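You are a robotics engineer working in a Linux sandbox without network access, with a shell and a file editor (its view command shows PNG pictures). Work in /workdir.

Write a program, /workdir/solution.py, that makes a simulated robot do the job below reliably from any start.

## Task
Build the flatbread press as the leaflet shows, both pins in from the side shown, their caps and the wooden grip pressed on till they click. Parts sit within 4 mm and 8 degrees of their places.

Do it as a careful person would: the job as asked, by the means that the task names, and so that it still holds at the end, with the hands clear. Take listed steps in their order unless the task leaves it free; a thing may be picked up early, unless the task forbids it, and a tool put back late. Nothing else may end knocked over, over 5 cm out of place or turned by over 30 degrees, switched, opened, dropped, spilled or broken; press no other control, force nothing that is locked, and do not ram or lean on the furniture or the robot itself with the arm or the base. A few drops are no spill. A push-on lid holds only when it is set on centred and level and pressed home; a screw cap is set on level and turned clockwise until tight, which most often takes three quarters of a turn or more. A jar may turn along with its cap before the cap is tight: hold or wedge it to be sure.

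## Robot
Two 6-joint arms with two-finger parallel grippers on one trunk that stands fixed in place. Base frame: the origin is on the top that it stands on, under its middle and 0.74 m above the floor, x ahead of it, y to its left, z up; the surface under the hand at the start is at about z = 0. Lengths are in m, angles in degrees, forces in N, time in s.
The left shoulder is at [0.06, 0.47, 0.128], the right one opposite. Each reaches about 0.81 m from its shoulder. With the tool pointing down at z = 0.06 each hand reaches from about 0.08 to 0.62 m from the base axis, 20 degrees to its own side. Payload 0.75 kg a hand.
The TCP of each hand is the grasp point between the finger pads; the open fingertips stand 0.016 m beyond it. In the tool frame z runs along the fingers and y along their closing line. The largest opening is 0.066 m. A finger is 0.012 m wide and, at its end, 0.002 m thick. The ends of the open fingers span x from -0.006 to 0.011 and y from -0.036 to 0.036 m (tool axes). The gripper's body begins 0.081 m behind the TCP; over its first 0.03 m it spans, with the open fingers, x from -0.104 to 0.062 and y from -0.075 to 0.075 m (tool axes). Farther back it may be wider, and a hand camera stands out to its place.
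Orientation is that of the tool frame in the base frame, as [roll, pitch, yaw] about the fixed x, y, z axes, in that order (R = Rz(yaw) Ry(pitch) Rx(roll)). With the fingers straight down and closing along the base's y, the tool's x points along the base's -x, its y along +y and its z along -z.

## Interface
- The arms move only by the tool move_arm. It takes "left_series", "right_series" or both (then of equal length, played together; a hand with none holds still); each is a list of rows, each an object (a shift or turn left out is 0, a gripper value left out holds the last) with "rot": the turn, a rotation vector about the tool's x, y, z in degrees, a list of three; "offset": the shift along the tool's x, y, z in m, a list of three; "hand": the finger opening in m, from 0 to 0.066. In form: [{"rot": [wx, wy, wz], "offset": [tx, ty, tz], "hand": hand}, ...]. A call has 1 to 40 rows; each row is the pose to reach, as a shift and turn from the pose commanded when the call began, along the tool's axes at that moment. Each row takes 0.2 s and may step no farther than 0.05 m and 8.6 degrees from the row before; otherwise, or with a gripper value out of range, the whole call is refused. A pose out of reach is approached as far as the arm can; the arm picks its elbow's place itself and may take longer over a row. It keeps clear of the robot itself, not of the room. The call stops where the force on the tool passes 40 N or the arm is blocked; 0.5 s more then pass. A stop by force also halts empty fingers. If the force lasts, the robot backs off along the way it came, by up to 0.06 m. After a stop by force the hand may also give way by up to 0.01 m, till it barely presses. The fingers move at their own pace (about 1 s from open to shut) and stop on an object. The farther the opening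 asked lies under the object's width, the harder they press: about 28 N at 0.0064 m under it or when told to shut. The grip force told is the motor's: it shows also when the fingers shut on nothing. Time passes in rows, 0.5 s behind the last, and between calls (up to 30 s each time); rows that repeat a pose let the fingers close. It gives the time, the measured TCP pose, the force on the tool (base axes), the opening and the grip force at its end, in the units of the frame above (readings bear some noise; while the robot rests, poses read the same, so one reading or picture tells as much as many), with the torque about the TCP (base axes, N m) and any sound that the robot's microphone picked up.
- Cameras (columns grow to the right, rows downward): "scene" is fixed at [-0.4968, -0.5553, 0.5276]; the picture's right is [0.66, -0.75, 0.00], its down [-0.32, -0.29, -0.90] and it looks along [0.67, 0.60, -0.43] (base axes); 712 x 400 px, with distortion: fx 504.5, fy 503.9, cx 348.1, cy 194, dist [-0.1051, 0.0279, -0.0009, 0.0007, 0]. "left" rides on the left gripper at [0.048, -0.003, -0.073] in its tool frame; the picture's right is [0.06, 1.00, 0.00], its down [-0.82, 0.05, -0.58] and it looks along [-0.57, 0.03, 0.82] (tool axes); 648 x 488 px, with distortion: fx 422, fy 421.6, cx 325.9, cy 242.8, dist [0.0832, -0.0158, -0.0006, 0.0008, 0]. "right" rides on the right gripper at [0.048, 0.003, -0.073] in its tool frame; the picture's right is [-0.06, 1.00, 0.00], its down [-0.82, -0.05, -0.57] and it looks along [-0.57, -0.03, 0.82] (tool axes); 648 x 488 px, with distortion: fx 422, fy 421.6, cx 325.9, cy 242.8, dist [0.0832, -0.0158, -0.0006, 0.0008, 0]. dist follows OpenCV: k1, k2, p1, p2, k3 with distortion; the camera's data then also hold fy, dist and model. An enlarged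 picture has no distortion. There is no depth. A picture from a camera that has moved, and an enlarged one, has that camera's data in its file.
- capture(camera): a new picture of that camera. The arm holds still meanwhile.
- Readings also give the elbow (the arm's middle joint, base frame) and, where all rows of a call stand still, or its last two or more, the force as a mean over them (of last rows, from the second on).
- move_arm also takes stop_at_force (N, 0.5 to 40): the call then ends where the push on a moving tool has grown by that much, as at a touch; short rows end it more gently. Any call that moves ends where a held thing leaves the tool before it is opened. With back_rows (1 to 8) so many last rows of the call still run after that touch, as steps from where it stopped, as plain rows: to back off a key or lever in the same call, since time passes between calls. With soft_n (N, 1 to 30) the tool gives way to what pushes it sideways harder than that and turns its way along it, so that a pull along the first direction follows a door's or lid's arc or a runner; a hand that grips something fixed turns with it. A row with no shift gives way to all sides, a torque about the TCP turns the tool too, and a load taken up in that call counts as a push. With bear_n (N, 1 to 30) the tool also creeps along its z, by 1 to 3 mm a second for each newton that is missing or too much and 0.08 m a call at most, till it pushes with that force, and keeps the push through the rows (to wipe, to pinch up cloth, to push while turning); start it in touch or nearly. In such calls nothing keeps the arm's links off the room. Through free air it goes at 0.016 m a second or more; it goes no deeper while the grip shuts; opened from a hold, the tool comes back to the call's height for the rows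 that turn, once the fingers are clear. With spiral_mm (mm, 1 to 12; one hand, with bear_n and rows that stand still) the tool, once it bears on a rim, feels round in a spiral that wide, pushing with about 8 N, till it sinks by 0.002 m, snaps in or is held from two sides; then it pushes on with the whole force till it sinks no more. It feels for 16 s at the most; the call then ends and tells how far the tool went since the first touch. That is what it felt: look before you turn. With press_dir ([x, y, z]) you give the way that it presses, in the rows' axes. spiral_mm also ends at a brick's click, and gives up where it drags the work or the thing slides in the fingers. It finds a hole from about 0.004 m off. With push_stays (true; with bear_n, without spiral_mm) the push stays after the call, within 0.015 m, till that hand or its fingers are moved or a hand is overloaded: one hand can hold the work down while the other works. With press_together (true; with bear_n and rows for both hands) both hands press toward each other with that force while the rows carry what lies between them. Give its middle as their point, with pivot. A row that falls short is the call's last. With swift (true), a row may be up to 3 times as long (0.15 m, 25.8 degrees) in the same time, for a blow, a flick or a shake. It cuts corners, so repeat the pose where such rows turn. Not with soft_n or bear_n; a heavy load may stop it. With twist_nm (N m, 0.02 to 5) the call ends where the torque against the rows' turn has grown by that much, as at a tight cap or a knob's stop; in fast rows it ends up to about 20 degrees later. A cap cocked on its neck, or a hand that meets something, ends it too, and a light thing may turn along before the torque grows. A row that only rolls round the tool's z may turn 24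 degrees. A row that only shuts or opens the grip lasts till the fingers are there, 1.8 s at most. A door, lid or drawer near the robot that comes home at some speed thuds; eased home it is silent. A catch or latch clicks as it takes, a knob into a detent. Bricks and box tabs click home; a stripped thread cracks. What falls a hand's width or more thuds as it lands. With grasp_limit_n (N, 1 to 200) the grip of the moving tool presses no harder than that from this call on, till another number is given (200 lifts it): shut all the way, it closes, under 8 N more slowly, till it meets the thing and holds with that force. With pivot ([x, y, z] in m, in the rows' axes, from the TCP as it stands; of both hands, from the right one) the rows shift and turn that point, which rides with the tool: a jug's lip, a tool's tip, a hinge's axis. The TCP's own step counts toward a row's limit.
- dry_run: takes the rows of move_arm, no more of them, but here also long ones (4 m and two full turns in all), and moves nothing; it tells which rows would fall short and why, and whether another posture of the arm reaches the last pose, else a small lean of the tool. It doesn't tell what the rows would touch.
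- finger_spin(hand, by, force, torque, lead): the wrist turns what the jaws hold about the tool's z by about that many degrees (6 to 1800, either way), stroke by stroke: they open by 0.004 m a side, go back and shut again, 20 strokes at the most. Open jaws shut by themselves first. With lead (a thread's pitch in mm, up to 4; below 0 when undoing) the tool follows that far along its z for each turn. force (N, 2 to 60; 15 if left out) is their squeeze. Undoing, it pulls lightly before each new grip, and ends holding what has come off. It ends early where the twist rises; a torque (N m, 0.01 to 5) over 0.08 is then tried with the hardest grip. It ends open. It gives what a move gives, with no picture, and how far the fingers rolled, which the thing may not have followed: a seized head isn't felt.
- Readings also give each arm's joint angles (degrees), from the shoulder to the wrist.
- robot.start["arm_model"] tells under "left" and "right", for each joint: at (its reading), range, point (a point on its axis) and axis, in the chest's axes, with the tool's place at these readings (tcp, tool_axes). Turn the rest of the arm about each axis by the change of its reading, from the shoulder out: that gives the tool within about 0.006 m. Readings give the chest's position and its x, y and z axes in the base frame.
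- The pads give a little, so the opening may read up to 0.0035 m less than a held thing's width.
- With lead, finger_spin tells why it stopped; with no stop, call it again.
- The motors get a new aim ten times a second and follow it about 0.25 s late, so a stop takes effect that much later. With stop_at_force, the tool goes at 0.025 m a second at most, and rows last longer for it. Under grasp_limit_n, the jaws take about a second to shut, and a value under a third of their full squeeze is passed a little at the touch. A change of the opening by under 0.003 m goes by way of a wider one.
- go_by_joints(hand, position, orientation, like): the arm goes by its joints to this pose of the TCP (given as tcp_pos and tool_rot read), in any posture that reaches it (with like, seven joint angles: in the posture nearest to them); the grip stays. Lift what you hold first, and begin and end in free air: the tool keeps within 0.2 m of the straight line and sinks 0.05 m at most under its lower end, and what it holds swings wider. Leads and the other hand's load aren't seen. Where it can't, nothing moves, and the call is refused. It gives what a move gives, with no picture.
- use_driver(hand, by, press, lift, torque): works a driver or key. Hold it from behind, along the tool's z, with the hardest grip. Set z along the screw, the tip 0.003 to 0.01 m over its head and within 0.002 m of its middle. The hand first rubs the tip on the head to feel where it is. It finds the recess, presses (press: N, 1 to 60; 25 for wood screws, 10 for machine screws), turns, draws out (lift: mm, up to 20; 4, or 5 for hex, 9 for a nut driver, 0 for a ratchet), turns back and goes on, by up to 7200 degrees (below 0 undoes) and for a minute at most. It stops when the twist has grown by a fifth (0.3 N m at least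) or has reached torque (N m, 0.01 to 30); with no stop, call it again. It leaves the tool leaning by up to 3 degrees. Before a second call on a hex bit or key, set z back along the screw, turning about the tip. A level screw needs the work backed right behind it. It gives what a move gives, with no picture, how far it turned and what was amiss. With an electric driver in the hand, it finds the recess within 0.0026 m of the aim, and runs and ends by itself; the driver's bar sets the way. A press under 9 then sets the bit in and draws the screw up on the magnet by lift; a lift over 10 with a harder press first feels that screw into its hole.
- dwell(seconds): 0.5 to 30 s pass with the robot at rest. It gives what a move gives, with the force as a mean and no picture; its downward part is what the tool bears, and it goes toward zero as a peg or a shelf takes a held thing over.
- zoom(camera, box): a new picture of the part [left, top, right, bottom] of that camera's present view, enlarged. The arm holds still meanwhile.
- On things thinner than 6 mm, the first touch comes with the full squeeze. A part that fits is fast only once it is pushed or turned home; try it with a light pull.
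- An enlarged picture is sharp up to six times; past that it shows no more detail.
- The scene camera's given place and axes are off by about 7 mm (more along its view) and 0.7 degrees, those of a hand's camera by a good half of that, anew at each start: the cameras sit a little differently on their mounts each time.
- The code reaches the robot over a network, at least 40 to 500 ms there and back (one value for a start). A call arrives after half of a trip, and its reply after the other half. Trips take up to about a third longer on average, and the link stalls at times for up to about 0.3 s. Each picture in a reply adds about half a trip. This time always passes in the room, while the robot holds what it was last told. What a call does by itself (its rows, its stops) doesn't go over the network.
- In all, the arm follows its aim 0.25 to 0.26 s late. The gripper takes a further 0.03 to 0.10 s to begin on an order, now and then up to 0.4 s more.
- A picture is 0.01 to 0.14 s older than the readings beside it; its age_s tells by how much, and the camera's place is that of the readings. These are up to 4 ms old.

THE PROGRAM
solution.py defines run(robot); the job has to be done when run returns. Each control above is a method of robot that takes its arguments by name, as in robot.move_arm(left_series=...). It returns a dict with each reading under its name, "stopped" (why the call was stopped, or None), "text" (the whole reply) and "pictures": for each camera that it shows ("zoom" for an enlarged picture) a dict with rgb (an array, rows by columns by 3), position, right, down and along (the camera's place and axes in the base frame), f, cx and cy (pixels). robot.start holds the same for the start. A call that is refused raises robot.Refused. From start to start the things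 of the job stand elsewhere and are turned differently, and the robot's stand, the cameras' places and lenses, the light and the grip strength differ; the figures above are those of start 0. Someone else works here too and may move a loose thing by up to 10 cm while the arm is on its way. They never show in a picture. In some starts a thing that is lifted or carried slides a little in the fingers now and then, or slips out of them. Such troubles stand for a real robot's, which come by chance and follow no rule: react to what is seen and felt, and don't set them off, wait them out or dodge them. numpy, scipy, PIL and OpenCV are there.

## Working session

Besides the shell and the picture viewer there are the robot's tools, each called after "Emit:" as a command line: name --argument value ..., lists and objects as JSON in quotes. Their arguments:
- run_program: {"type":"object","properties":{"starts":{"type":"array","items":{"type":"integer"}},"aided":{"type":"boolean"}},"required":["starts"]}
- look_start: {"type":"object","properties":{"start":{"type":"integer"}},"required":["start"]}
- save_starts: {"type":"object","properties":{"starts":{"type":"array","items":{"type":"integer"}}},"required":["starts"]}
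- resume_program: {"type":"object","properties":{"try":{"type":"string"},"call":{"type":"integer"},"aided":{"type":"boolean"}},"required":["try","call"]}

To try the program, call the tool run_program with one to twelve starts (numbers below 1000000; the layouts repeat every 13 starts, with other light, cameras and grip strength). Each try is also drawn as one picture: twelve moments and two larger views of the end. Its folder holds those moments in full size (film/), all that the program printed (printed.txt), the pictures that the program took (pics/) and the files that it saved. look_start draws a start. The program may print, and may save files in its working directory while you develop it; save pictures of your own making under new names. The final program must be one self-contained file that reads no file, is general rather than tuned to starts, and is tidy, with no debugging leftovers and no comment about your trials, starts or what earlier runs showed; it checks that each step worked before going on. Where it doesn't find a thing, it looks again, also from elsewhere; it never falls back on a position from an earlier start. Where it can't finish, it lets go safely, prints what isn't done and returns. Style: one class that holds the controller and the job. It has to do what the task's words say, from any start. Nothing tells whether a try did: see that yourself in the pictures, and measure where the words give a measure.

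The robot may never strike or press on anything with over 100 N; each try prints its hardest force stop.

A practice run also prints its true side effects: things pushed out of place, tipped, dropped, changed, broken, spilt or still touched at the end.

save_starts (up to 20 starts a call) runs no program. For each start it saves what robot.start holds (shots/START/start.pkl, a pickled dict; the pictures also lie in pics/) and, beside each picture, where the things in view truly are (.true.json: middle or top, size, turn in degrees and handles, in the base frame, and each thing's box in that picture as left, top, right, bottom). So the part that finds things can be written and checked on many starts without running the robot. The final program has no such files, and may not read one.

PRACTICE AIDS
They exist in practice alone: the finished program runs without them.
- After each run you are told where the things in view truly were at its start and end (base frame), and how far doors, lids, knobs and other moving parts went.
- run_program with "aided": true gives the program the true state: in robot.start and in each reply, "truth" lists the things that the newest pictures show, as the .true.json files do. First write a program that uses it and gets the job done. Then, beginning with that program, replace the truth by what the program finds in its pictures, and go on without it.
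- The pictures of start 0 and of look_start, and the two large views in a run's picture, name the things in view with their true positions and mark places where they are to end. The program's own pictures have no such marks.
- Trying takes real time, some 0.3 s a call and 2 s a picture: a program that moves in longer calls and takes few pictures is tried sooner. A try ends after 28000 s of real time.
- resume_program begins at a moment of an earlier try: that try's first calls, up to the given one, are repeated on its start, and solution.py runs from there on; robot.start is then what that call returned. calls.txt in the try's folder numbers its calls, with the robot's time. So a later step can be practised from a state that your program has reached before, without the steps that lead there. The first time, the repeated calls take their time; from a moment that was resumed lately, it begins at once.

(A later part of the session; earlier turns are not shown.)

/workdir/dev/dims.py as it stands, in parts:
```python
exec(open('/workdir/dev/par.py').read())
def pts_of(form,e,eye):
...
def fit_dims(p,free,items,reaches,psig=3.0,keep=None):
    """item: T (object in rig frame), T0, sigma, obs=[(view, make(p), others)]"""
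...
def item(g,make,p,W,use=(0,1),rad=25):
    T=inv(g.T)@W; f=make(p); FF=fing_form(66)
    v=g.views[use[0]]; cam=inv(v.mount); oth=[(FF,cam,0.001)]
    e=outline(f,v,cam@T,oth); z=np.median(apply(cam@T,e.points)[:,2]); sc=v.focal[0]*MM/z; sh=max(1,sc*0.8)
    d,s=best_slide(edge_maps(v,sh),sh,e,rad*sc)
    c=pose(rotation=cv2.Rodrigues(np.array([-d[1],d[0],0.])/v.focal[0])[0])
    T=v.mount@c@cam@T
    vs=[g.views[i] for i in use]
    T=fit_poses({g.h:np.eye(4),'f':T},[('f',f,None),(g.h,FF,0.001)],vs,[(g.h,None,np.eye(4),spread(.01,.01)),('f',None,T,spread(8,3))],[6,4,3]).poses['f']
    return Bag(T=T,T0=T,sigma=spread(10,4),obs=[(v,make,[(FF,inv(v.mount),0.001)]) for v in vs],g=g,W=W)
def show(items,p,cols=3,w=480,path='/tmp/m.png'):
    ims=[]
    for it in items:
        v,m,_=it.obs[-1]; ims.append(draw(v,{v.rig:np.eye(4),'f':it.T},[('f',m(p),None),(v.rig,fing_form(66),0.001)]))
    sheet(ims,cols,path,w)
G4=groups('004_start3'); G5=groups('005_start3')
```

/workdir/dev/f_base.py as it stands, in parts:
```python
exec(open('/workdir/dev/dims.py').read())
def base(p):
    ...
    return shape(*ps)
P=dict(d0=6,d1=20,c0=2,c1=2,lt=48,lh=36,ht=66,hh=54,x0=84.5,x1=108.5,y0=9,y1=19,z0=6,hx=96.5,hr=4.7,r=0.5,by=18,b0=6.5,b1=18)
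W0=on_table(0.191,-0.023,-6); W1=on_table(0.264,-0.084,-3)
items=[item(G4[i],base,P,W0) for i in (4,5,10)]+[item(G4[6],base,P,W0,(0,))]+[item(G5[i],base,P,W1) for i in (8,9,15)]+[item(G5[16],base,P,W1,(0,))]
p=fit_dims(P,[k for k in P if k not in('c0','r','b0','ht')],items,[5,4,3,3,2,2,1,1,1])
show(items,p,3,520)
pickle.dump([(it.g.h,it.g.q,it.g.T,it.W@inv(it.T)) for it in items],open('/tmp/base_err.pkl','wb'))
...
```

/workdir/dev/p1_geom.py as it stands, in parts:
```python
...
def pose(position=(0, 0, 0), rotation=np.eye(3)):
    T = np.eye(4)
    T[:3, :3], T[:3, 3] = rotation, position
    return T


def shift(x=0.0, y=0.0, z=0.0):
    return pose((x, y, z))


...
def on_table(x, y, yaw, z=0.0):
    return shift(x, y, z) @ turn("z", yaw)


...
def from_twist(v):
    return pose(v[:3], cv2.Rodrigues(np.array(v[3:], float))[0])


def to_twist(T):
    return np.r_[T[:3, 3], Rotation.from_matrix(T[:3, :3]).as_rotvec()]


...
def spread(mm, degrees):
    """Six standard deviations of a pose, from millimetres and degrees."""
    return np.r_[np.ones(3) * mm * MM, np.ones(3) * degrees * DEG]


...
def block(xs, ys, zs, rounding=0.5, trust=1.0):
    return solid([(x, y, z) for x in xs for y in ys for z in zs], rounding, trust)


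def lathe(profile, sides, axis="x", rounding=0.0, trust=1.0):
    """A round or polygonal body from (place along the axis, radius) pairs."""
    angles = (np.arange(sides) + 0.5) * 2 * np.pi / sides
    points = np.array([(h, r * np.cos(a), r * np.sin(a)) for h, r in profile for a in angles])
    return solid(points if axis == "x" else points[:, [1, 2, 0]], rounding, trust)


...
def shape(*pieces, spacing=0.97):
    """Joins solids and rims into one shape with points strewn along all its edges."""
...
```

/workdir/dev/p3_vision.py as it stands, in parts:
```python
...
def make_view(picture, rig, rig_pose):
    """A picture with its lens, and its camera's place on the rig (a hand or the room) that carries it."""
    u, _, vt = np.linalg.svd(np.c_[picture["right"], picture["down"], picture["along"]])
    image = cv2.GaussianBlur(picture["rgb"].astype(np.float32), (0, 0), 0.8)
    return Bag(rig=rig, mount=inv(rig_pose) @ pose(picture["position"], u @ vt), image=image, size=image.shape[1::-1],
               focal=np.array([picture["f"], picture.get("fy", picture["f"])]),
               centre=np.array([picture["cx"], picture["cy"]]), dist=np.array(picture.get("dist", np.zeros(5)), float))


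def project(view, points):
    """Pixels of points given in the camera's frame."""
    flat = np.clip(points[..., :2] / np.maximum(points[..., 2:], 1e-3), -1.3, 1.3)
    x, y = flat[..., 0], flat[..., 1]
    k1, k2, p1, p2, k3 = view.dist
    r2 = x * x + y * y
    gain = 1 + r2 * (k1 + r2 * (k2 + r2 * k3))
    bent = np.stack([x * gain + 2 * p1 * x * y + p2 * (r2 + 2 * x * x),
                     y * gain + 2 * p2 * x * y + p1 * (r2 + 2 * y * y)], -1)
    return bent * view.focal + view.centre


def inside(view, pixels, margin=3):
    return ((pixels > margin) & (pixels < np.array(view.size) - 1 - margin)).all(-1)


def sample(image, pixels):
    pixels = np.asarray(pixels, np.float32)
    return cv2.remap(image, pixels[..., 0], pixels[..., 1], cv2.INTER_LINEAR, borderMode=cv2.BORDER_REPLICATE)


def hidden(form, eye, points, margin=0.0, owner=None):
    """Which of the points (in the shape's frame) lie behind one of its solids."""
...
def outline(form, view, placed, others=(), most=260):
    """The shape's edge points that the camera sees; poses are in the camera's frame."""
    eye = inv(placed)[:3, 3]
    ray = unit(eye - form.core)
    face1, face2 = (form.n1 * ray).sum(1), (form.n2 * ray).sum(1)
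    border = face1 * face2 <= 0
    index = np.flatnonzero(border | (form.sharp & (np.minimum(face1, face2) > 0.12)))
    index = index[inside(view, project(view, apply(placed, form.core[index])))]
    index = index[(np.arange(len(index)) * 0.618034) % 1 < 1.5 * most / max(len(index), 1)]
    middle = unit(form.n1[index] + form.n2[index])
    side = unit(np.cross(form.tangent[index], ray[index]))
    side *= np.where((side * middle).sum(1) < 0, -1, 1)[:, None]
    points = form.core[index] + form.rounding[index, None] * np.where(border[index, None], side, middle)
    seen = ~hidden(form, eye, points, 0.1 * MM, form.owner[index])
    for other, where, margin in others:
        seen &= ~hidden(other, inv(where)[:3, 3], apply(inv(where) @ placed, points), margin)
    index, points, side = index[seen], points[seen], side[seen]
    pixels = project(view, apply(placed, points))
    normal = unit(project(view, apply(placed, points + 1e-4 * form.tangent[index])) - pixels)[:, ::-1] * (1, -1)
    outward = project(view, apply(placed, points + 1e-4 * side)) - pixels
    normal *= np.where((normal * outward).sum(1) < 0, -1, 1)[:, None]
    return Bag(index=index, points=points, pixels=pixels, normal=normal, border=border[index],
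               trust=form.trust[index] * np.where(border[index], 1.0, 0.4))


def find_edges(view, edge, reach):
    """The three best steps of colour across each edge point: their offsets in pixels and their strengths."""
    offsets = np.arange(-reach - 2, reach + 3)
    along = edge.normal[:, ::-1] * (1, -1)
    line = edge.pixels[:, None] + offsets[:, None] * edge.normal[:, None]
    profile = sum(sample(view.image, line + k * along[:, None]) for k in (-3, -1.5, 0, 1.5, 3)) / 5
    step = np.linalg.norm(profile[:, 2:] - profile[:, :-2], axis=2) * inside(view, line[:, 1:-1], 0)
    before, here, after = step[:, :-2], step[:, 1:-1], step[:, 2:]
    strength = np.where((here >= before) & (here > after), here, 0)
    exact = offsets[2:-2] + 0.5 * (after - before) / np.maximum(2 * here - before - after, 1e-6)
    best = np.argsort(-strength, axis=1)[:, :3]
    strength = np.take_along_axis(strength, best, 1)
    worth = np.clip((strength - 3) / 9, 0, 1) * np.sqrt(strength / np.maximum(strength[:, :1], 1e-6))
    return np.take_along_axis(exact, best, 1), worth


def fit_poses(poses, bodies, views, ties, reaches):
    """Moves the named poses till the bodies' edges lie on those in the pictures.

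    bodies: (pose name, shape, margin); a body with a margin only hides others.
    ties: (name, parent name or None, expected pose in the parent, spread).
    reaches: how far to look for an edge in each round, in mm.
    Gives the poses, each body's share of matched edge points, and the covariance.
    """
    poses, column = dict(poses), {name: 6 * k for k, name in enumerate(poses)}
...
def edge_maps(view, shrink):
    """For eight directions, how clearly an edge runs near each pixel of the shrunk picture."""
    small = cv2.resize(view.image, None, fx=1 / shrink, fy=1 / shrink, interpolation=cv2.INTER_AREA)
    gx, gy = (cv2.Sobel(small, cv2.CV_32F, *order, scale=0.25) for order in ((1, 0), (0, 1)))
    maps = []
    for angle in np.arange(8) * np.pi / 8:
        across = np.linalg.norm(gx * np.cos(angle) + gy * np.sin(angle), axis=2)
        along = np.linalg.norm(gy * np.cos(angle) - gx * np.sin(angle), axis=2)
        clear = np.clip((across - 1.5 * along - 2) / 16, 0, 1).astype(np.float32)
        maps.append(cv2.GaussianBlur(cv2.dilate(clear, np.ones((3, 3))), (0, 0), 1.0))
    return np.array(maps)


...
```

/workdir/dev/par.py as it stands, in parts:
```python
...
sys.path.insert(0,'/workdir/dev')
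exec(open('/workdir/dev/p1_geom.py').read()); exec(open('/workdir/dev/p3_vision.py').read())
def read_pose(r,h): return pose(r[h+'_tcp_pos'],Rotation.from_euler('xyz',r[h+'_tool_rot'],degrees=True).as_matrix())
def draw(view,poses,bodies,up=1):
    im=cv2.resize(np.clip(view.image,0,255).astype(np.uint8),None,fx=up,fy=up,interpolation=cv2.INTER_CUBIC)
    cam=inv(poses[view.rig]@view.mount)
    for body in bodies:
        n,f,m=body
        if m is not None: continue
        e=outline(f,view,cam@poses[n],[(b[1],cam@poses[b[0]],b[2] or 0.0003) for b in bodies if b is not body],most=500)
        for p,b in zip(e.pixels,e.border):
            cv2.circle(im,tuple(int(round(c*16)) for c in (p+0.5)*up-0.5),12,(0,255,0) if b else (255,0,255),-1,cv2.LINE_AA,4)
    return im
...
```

View /tmp/m.png

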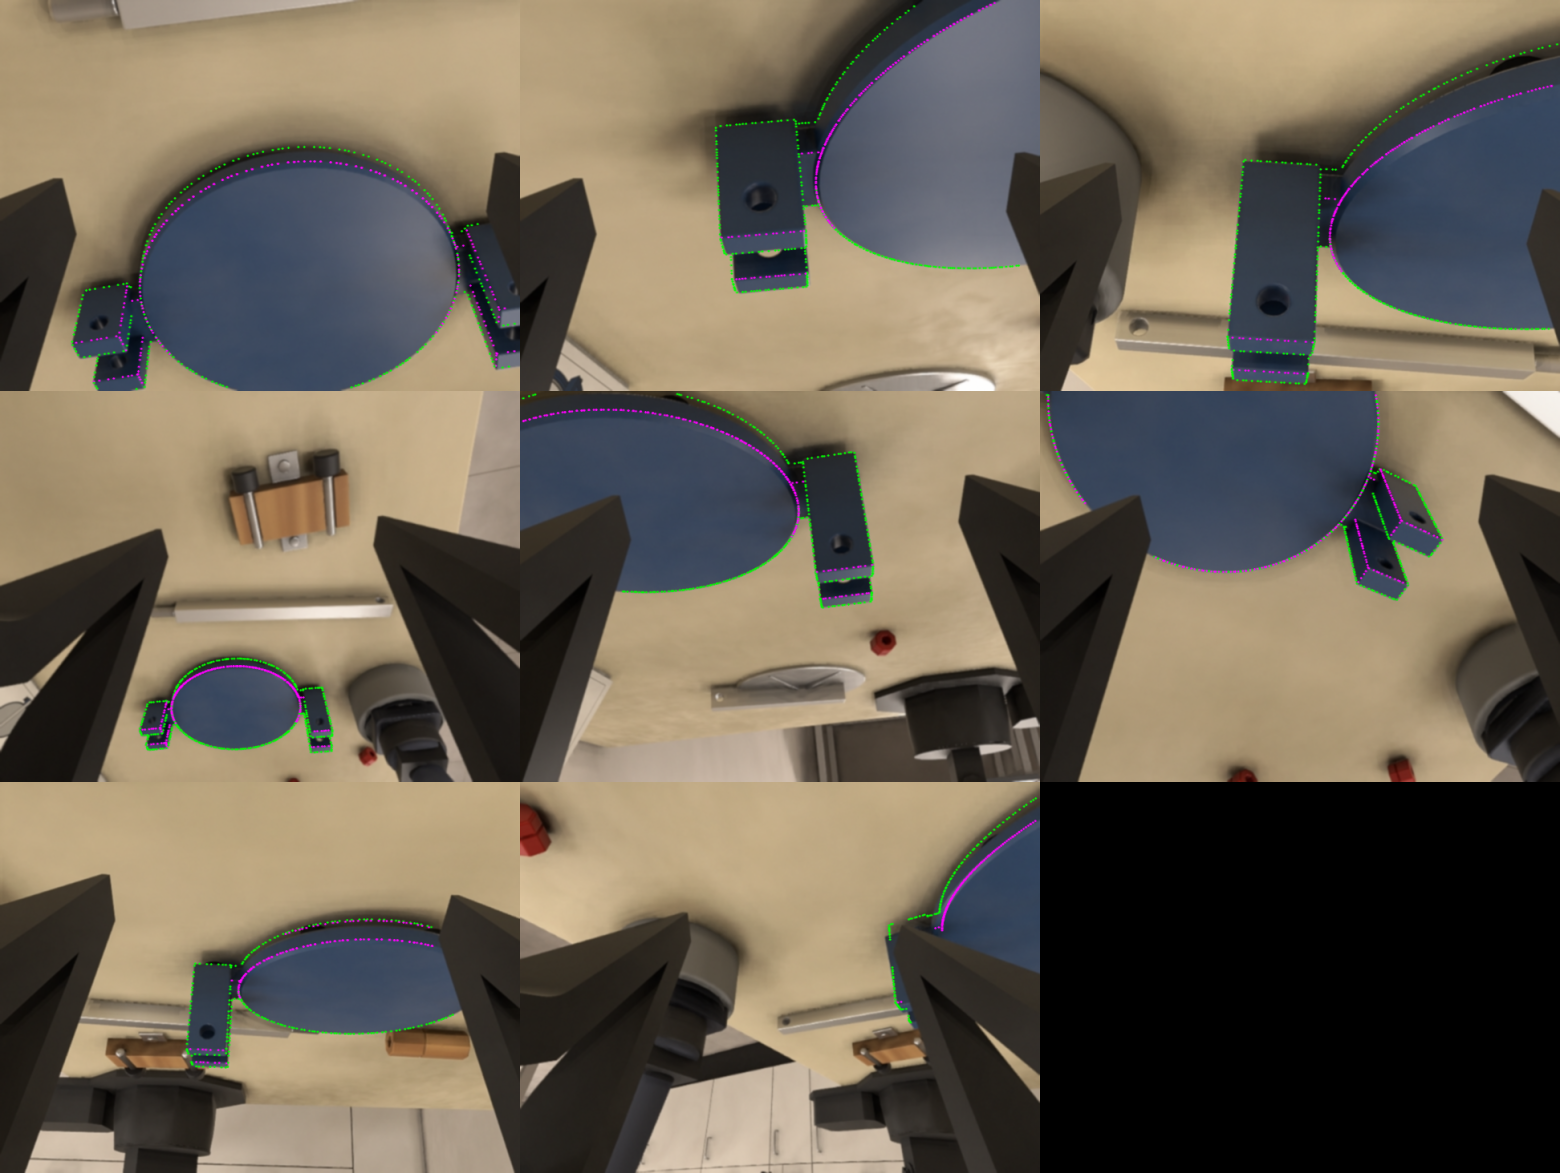

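```bash
cd /workdir; python3 - <<'EOF'
s=open('dev/p3_vision.py').read()
s=s.replace("seen = ~hidden(form, eye, points, 0.1 * MM, form.owner[index])","seen = ~hidden(form, eye, points + 0.2 * MM * middle, 0.1 * MM, form.owner[index])")
open('dev/p3_vision.py','w').write(s)
s=open('dev/f_base.py').read()
s=s.replace("d0=6,d1=20,c0=2,c1=2,lt=48,lh=36,ht=66,hh=54,x0=84.5,x1=108.5,y0=9,y1=19,z0=6,hx=96.5,hr=4.7,r=0.5,by=18,b0=6.5,b1=18","d0=8,d1=20,c0=2.4,c1=2.4,lt=45,lh=34,ht=66,hh=54,x0=85,x1=108.7,y0=9,y1=20,z0=8,hx=96.8,hr=4.7,r=0.5,by=16,b0=8.5,b1=18")
s=s.replace("+[item(G5[16],base,P,W1,(0,))]","").replace("+[item(G4[6],base,P,W0,(0,))]","").replace("('c0','r','b0','ht')","('r','b0','ht')").replace("[5,4,3,3,2,2,1,1,1]","[3,2,2,1,1,1,1,.7,.7]")
s=s.replace("show(items,p,3,520)","show([items[i] for i in (0,1,2,5)],p,2,760)")
open('dev/f_base.py','w').write(s)
EOF
python3 dev/f_base.py
```

```text
d0=9.33(0.39) d1=20.26(0.13) c0=0.87(0.39) c1=1.97(0.04) lt=43.59(0.20) lh=31.75(0.56) hh=54.23(0.20) x0=85.20(0.07) x1=108.64(0.07) y0=8.96(0.09) y1=19.90(0.08) z0=8.59(0.19) hx=97.09(0.19) hr=4.47(0.13) by=15.38(0.44) b1=18.25(0.47)
res mm [0.56 0.33 0.11 0.09 0.09 0.05 0.38 0.11 0.16 0.05 0.19 0.1 ]
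right [68.5, -17.2, 0.0, 114.9, 1.3, 73.3, -10.6] [ 1.5 -0.2  5.8] [-1.4  2.8  0.3]
right [50.4, -0.5, 0.0, 123.0, 30.3, 35.3, -56.1] [ 5.8 -1.5  0.3] [-3.  -0.1  0.3]
left [77.2, -3.7, 0.0, 128.7, 18.8, 28.2, -34.2] [-0.2  2.   0.6] [ 0.4 -1.8 -1.3]
right [57.2, -27.5, 0.0, 143.1, 21.5, 38.2, -40.2] [ 2.2 -2.8  0.3] [-1.7  1.   1.4]
right [60.6, 5.5, 0.0, 88.3, 0.0, 86.6, -58.5] [ 3.5 -9.4  1.5] [-2.3 -1.6  1.3]
left [50.6, -11.9, 0.0, 130.7, 30.0, 43.9, -64.8] [-0.4  0.9  0.3] [-0.4 -1.8 -1.5]
```

View /tmp/m.png

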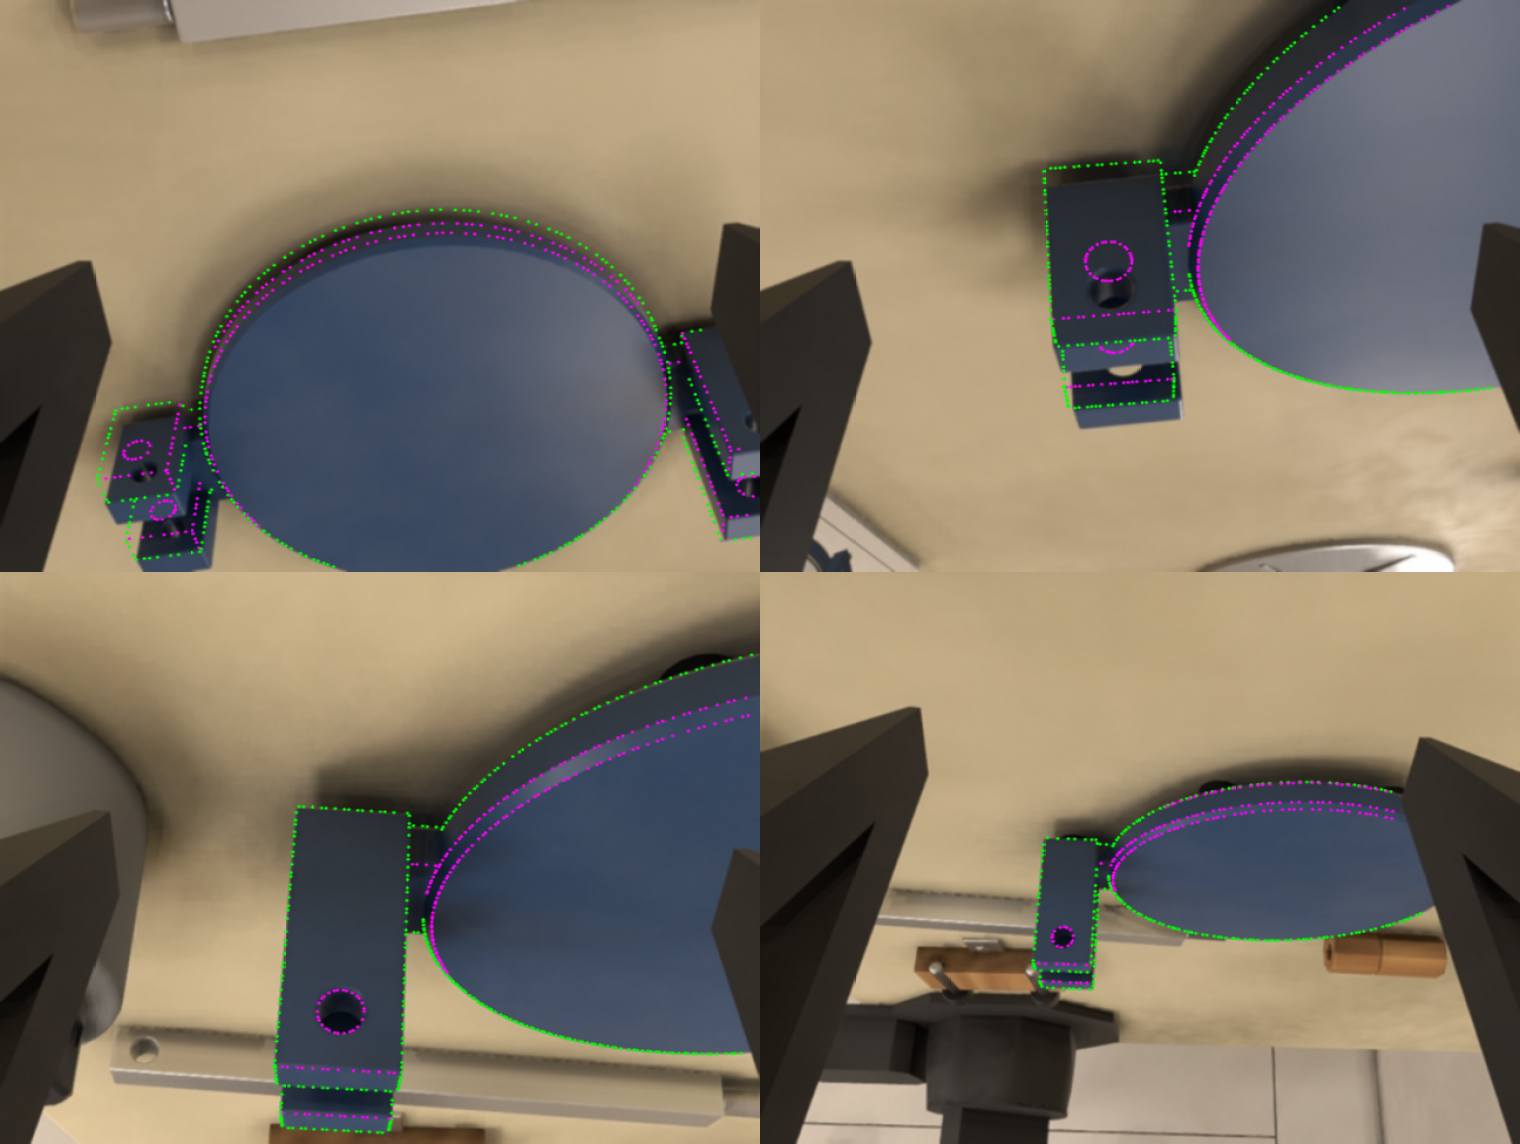

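```bash
cd /workdir; python3 - <<'EOF'
s=open('dev/p3_vision.py').read()
s=s.replace("""    image = cv2.GaussianBlur(picture["rgb"].astype(np.float32), (0, 0), 0.8)
""","""    red, green, blue = cv2.split(np.log(cv2.GaussianBlur(picture["rgb"].astype(np.float32), (0, 0), 0.8) + 20))
    image = cv2.merge([20 * (red + green + blue), 150 * (red - green), 150 * (blue - green)])
""").replace("image=image,","image=image, rgb=picture['rgb'],")
s=s.replace("clear = np.clip((across - 1.5 * along - 2) / 16, 0, 1).astype(np.float32)","clear = np.sqrt(np.clip((across - 1.5 * along - 3) / 50, 0, 1)).astype(np.float32)")
s=s.replace("worth = np.clip((strength - 3) / 9, 0, 1) * np.sqrt(strength / np.maximum(strength[:, :1], 1e-6))","worth = np.clip((strength - 2.5) / 9, 0, 1) * (strength / np.maximum(strength[:, :1], 1e-6)) ** 0.75")
open('dev/p3_vision.py','w').write(s)
s=open('dev/par.py').read()
s=s.replace("np.clip(view.image,0,255).astype(np.uint8)","(255*(view.rgb/255)**0.75).astype(np.uint8)")
open('dev/par.py','w').write(s)
s=open('dev/f_base.py').read()
s=s.replace("lt=45,lh=34","lt=48,lh=36").replace("c0=2.4,c1=2.4","c0=2,c1=2")
open('dev/f_base.py','w').write(s)
EOF
python3 dev/f_base.py
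```

```text
d0=9.40(0.41) d1=20.04(0.14) c0=0.64(0.41) c1=1.97(0.05) lt=46.56(0.20) lh=35.38(0.36) hh=54.01(0.23) x0=85.19(0.07) x1=108.35(0.08) y0=9.04(0.08) y1=19.75(0.08) z0=8.46(0.19) hx=96.86(0.18) hr=4.31(0.12) by=15.57(0.37) b1=17.88(0.43)
res mm [0.58 0.35 0.17 0.08 0.14 0.1  0.41 0.1  0.31 0.09 0.29 0.17]
right [68.5, -17.2, 0.0, 114.9, 1.3, 73.3, -10.6] [-10.6  -0.6   9.5] [-0.6  3.   3.8]
right [50.4, -0.5, 0.0, 123.0, 30.3, 35.3, -56.1] [ 0.3 -6.3  1.8] [-1.4  0.2  2.8]
left [77.2, -3.7, 0.0, 128.7, 18.8, 28.2, -34.2] [0.2 2.2 0.2] [ 0.6 -1.9 -1.3]
right [57.2, -27.5, 0.0, 143.1, 21.5, 38.2, -40.2] [ 3.4 -3.4  0.8] [-2.   1.1  1.2]
right [60.6, 5.5, 0.0, 88.3, 0.0, 86.6, -58.5] [ 2.4 -8.4  2.2] [-2.1 -1.2  1.4]
left [50.6, -11.9, 0.0, 130.7, 30.0, 43.9, -64.8] [-1.8  0.5 -0.2] [-0.6 -1.9 -1.7]
```

View /tmp/m.png

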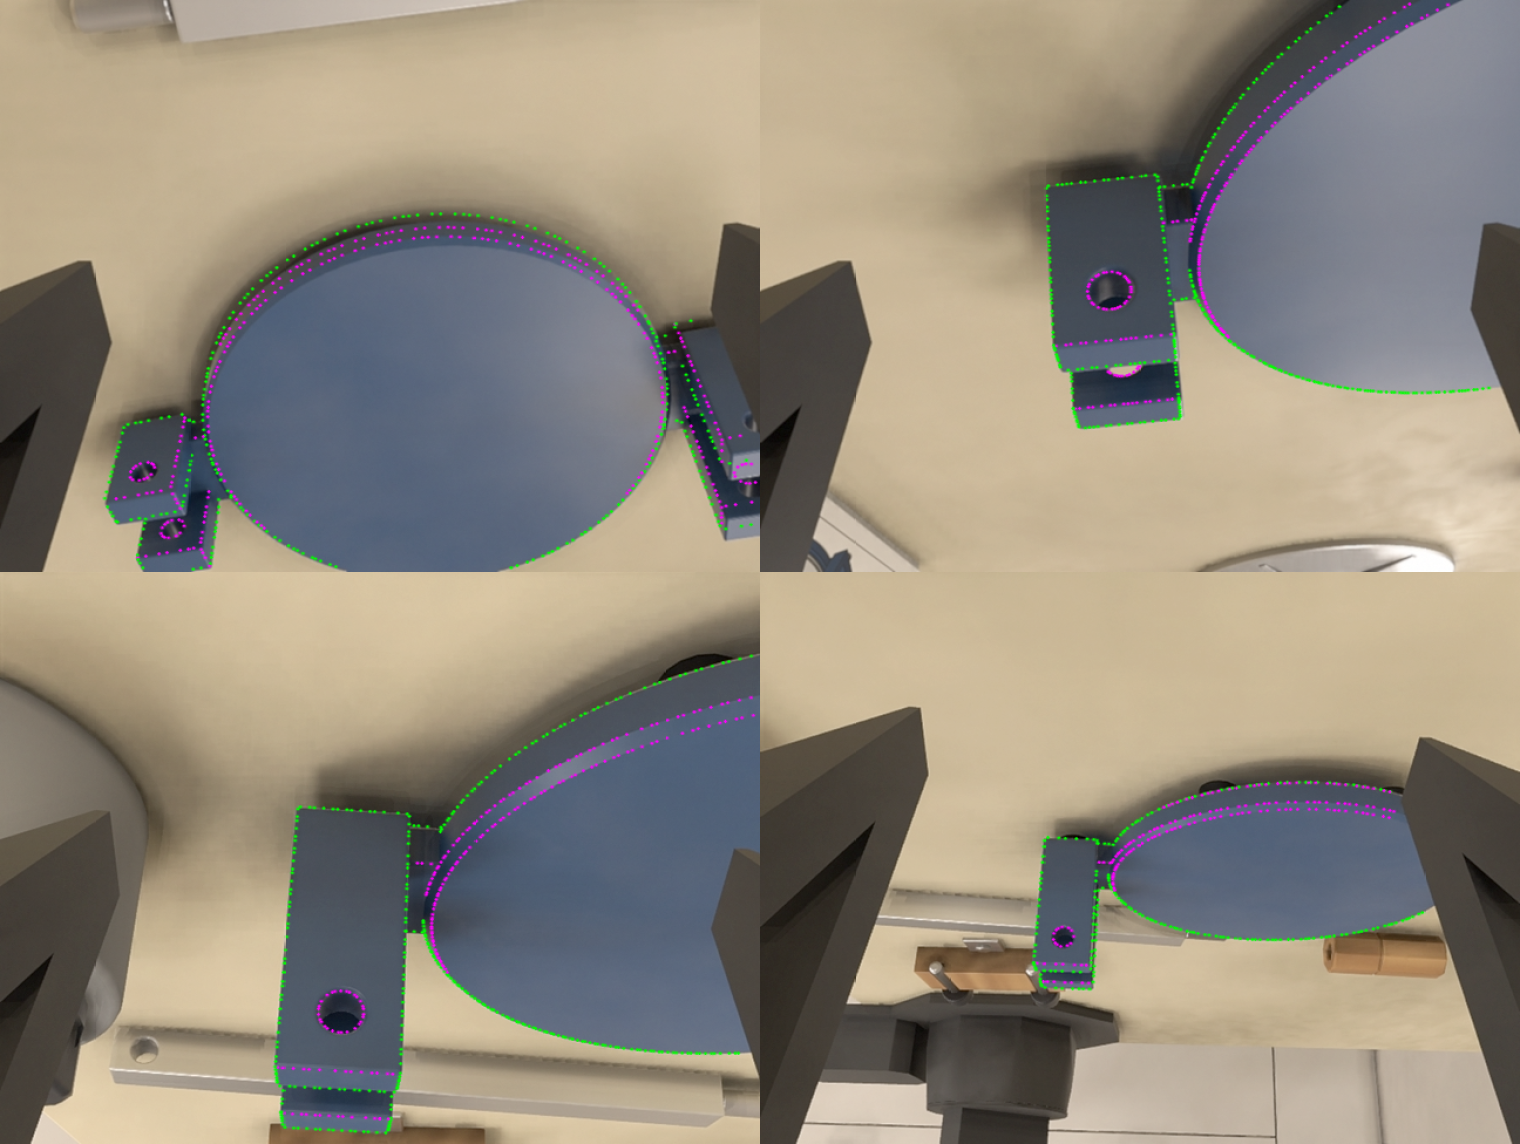

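```bash
cd /workdir; python3 - <<'EOF'
s=open('dev/p3_vision.py').read()
a=s.index("    offsets = np.arange(-reach - 2"); b=s.index("def fit_poses")
s=s[:a]+'''    offsets = np.arange(-reach - 3, reach + 4)
    along = edge.normal[:, ::-1] * (1, -1)
    line = edge.pixels[:, None] + offsets[:, None] * edge.normal[:, None]
    profile = sum(sample(view.image, line + k * along[:, None]) for k in (-3, -1.5, 0, 1.5, 3)) / 5
    shade = tones(profile)
    step = np.linalg.norm(shade[:, 2:] - shade[:, :-2], axis=2) * inside(view, line[:, 1:-1], 0)
    here = step[:, 2:-2]
    strength = np.where((here >= step[:, 1:-3]) & (here > step[:, 3:-1]), here, 0)
    best = np.argsort(-strength, axis=1)[:, :3]
    strength = np.take_along_axis(strength, best, 1)
    worth = np.clip((strength - 2.5) / 9, 0, 1) * (strength / np.maximum(strength[:, :1], 1e-6)) ** 0.75
    window = best[..., None] + np.arange(5)
    rise = ((profile[:, 2:] - profile[:, :-2]) ** 2).sum(2)[np.arange(len(line))[:, None, None], window] ** 1.5 + 1e-6
    return (rise * offsets[1 + window]).sum(2) / rise.sum(2), worth


'''+s[b:]
a=s.index("    red, green, blue = cv2.split"); b=s.index("    return Bag(rig=rig")
s=s[:a]+'''    image = cv2.GaussianBlur(picture["rgb"].astype(np.float32), (0, 0), 0.8)
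'''+s[b:]
s=s.replace('''def project(view''','''def tones(rgb):
    """Lightness, redness and blueness on a scale on which shadows count for little."""
    return np.log(rgb + 20) @ np.array([[25, 130, 0], [25, -130, -130], [25, 0, 130]], np.float32)


def project(view''')
s=s.replace("small = cv2.resize(view.image, None, fx=1 / shrink, fy=1 / shrink, interpolation=cv2.INTER_AREA)","small = tones(cv2.resize(view.image, None, fx=1 / shrink, fy=1 / shrink, interpolation=cv2.INTER_AREA))")
open('dev/p3_vision.py','w').write(s)
s=open('dev/dims.py').read()
a=s.index("    T=fit_poses({g.h"); b=s.index("    return Bag(T=T,T0=T")
s=s[:a]+'''    rng=np.random.default_rng(0); best=None; ctr=pose(e.points.mean(0))
    for k in range(10):
        T1=T@ctr@from_twist(rng.normal(size=6)*spread(1.5,2)*(k>0))@inv(ctr)
        r=fit_poses({g.h:np.eye(4),'f':T1},[('f',f,None),(g.h,FF,0.001)],vs,[(g.h,None,np.eye(4),spread(.01,.01)),('f',None,T,spread(8,3))],[6,4,3,2,1] if rad>20 else [4,2,1,1])
        if best is None or r.match['f']>best.match['f']: best=r
    T=best.poses['f']; print(round(best.match['f'],2),end=' ')
'''+s[b:]
open('dev/dims.py','w').write(s)
s=open('dev/f_base.py').read()
s=s.replace("x1=108.7","x1=108.5").replace("hr=4.7","hr=4.5").replace("[3,2,2,1,1,1,1,.7,.7]","[2,2,1,1,1,1,.7,.7]")
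open('dev/f_base.py','w').write(s)
EOF
python3 dev/f_base.py
cat > dev/f_rest.py <<'EOF'
exec(open('/workdir/dev/dims.py').read())
def rep(items):
  for it in items:
    Tt=it.W@inv(it.T); print(it.g.h,it.g.q,((Tt[:3,3]-it.g.T[:3,3])*1000).round(1),(to_twist(inv(it.g.T)@Tt)[3:]/DEG).round(1))
def plate(p):
    return shape(lathe([(0,76-p['c']),(p['c'],76),(p['t']-p['c'],76),(p['t'],76-p['c'])],96,'z'),
      block((p['x0'],p['x1']),(-p['w'],p['w']),(p['z0'],p['z1']),p['r']),*[rim(np.array([p['hx'],s*p['w'],p['hz']]),(0,s,0),p['hr']) for s in (1,-1)])
def lever(p):
    return shape(block((p['x0'],p['x1']),(-8,8),(-8,8),p['r']),lathe([(p['x1'],p['pr']-p['c']),(p['x1']+p['c'],p['pr']),(p['x2']-p['c'],p['pr']),(p['x2'],p['pr']-p['c'])],32),*[rim(np.array([0,s*8,0]),(0,s,0),p['hr']) for s in (1,-1)])
def pin(p):
    return shape(lathe([(-p['h'],10-p['c']),(-p['h']+p['c'],10),(p['h']-p['c'],10),(p['h'],10-p['c'])],32),lathe([(p['h'],p['pr']-p['c2']),(p['h']+p['c2'],p['pr']),(p['x2']-p['c2'],p['pr']),(p['x2'],p['pr']-p['c2'])],32))
def octa(p,L):
    R=p['R'];c=p['c'];d=p['d']
    return shape(lathe([(-L,R-c),(-L+c,R),(p['g']-c,R),(p['g'],R-c)],8),lathe([(p['g'],R-d),(p['g']+d,R),(L-d,R),(L,R-d)],8),rim(np.array([L,0,0]),(1,0,0),p['hr'],8))
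which=sys.argv[1]
if which=='plate':
    P=dict(c=1,t=6,x0=-52,x1=106,w=8,z0=6,z1=26,r=0.5,hx=96.8,hz=16,hr=4.5); W=on_table(0.26,0.329,-13)@shift(-0.015); make=plate
    its=[G4[7],G4[8],G5[13],G5[14]]; free=[k for k in P if k not in('r',)]; rad=25
if which=='lever':
    P=dict(x0=-10,x1=210,x2=236,r=0.5,pr=5,c=1,hr=4.5); W=on_table(0.124,-0.165,-10,0.008)@shift(-0.113); make=lever
    its=[G4[2],G5[2],G5[3],G5[10],G4[10]]; free=[k for k in P if k not in('r',)]; rad=21
if which=='pin':
    P=dict(h=8,c=1.4,pr=4,c2=0.8,x2=62); W=on_table(0.122,-0.276,90,0.016)@shift(-0.027); make=pin
    its=[G4[0],G4[1],G5[0],G5[1]]; free=['h','c','pr','c2','x2']; rad=19
if which=='cap':
    P=dict(R=10.5,c=0.7,d=0.7,g=-2,hr=4.8); W=on_table(0.147,0.188,-110,0.0097); make=lambda p:octa(p,9)
    its=[G4[9],G5[11],G5[12]]; free=list(P); rad=15
if which=='grip':
    P=dict(R=13,c=1.2,d=1,g=6,hr=6); W=on_table(0.341,-0.208,173,0.012); make=lambda p:octa(p,34)
    its=[G4[3],G5[4],G5[5]]; free=list(P); rad=19
items=[item(g,make,P,W,rad=rad) for g in its]
p=fit_dims(P,free,items,[3,2,2,1,1,1,.7,.7] if rad>20 else [1.5,1,1,.7,.5,.5]); rep(items)
show(items[:4],p,4,390,f'/tmp/m_{which}.png')
EOF
for w in plate lever pin cap grip; do echo $w; python3 dev/f_rest.py $w; done; python3 -c "
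import cv2,numpy as np
ims=[cv2.imread(f'/tmp/m_{w}.png') for w in 'plate lever pin cap grip'.split()]; cv2.imwrite('/tmp/m.png',np.vstack(ims))"
```

```text
0.83 0.88 0.94 0.95 0.87 0.89 d0=9.28(0.37) d1=20.01(0.11) c0=0.63(0.38) c1=2.00(0.04) lt=46.34(0.18) lh=34.66(0.30) hh=54.07(0.19) x0=85.05(0.06) x1=108.64(0.07) y0=9.01(0.08) y1=19.83(0.07) z0=8.11(0.17) hx=96.96(0.16) hr=4.50(0.11) by=15.67(0.33) b1=17.98(0.34)
res mm [0.29 0.12 0.14 0.1  0.13 0.06 0.16 0.08 0.2  0.06 0.24 0.12]
right [68.5, -17.2, 0.0, 114.9, 1.3, 73.3, -10.6] [-4.  -8.3  1.8] [-1.5  1.1  2.3]
right [50.4, -0.5, 0.0, 123.0, 30.3, 35.3, -56.1] [ 0.7 -6.7  1.7] [-1.7  0.2  2.9]
left [77.2, -3.7, 0.0, 128.7, 18.8, 28.2, -34.2] [0.2 2.9 1. ] [ 0.5 -1.7 -1.2]
right [57.2, -27.5, 0.0, 143.1, 21.5, 38.2, -40.2] [ 1.1 -5.9 -1.5] [-1.8  0.1  2.4]
right [60.6, 5.5, 0.0, 88.3, 0.0, 86.6, -58.5] [ 3.3 -8.6  1.7] [-2.3 -1.4  1.3]
left [50.6, -11.9, 0.0, 130.7, 30.0, 43.9, -64.8] [-1.1  1.   0.3] [-0.5 -1.8 -1.6]
plate
0.88 0.64 0.76 0.77 c=0.04(0.06) t=4.38(0.12) x0=-50.26(0.23) x1=107.16(0.21) w=8.08(0.06) z0=2.40(0.23) z1=25.39(0.14) hx=97.25(0.39) hz=14.29(0.33) hr=4.49(0.21)
res mm [0.19 0.11 0.33 0.17 0.26 0.14 0.24 0.06]
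left [54.7, -42.9, 0.0, 133.4, -0.5, 89.3, 41.6] [-10.1  -1.6   0. ] [ 2.1 -0.7 -0.4]
left [-26.4, -10.2, 0.0, 127.5, 20.2, 79.4, -132.7] [-0.1  3.7  0.7] [-1.8 -0.3 -1.2]
left [78.8, -17.7, 0.0, 132.1, -14.5, 70.9, 115.4] [-9.2 -2.7 -1.3] [ 0.7  1.  -0.6]
left [8.1, 14.3, 0.0, 103.7, 15.4, 76.6, -137.3] [ 3.6  1.1 -0.9] [-1.2 -0.7 -0.8]
lever
0.84 0.81 0.77 0.83 0.78 x0=-10.89(0.26) x1=209.58(1.66) x2=236.29(1.68) pr=5.19(0.04) c=1.54(0.10) hr=4.66(0.15)
res mm [0.38 0.08 0.2  0.04 0.27 0.06 0.24 0.03 0.3  0.09]
right [77.3, -32.3, 0.0, 127.2, 0.3, 85.3, -2.5] [ -4.  -14.4 -12.8] [-1.2 -2.3  1.9]
right [56.8, -5.0, 0.0, 126.9, 0.1, 58.4, -23.2] [ -2.4 -10.6   5.4] [-1.8  0.6  2.4]
right [43.7, 6.2, 0.0, 115.5, 11.3, 61.5, -112.0] [ 5.8 -6.9  7.9] [-0.2 -1.7  2.4]
right [108.5, -25.9, 0.0, 149.1, -15.1, 40.5, 37.6] [  4.7 -11.1  -2.8] [0.2 1.3 2.6]
left [77.2, -3.7, 0.0, 128.7, 18.8, 28.2, -34.2] [ -1.8  14.9 -71.3] [  0.6 -18.   -2.5]
pin
0.87 0.58 0.69 0.75 h=8.27(0.05) c=1.36(0.06) pr=3.37(0.03) c2=0.73(0.13) x2=62.19(0.27)
res mm [0.23 0.18 0.33 0.15 0.2  0.16 0.25 0.11]
right [76.1, -42.0, 0.0, 147.9, -0.4, 74.0, -13.1] [ -4.1 -10.9   2.7] [0.  0.8 0.7]
right [101.4, -31.4, 0.0, 143.6, -0.5, 68.7, 80.6] [-11.4  -3.9   7.7] [4.7 1.5 2.7]
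right [85.7, -23.7, 0.0, 142.1, -0.5, 61.2, 85.9] [-9.4 -4.4  2.8] [ 3.2 -0.9  1.2]
right [89.6, -9.0, 0.0, 132.7, -7.0, 64.1, 143.2] [ 0.8  1.2 -0.6] [ 5.7 -2.1  2.8]
cap
0.96 0.96 0.92 R=10.56(0.07) c=0.56(0.07) d=0.86(0.07) g=-2.23(0.11) hr=4.45(0.20)
res mm [0.14 0.07 0.09 0.04 0.2  0.06]
left [57.3, -15.7, 0.0, 140.9, 9.2, 49.8, -58.3] [0.4 3.2 1.8] [ 1.2 -2.2 -1.3]
left [87.8, -8.4, 0.0, 136.8, -13.4, 49.3, 75.5] [-11.6  -1.6  -0.7] [-1.3 -1.8 -2.9]
left [87.1, 10.3, 0.0, 114.3, -11.2, 66.3, 141.5] [-5.5 -5.6 -0.1] [-2.   0.4 -1.1]
grip
0.81 0.93 0.87 R=13.00(0.03) c=1.48(0.13) d=0.32(0.10) g=6.67(0.15) hr=5.75(0.22)
res mm [0.26 0.07 0.13 0.04 0.15 0.05]
right [47.6, -1.8, 0.0, 115.8, 0.7, 66.2, 26.6] [-2.8 -6.4  2.8] [-1.7  2.6  1.6]
right [32.0, 2.1, 0.0, 120.6, 10.5, 52.0, -58.1] [ 0.7 -5.   0.6] [-2.4 -0.8  1.9]
right [59.6, -5.0, 0.0, 131.6, -23.6, 42.6, 66.1] [-1.5 -8.3 -2.1] [0.7 1.9 2.8]
```

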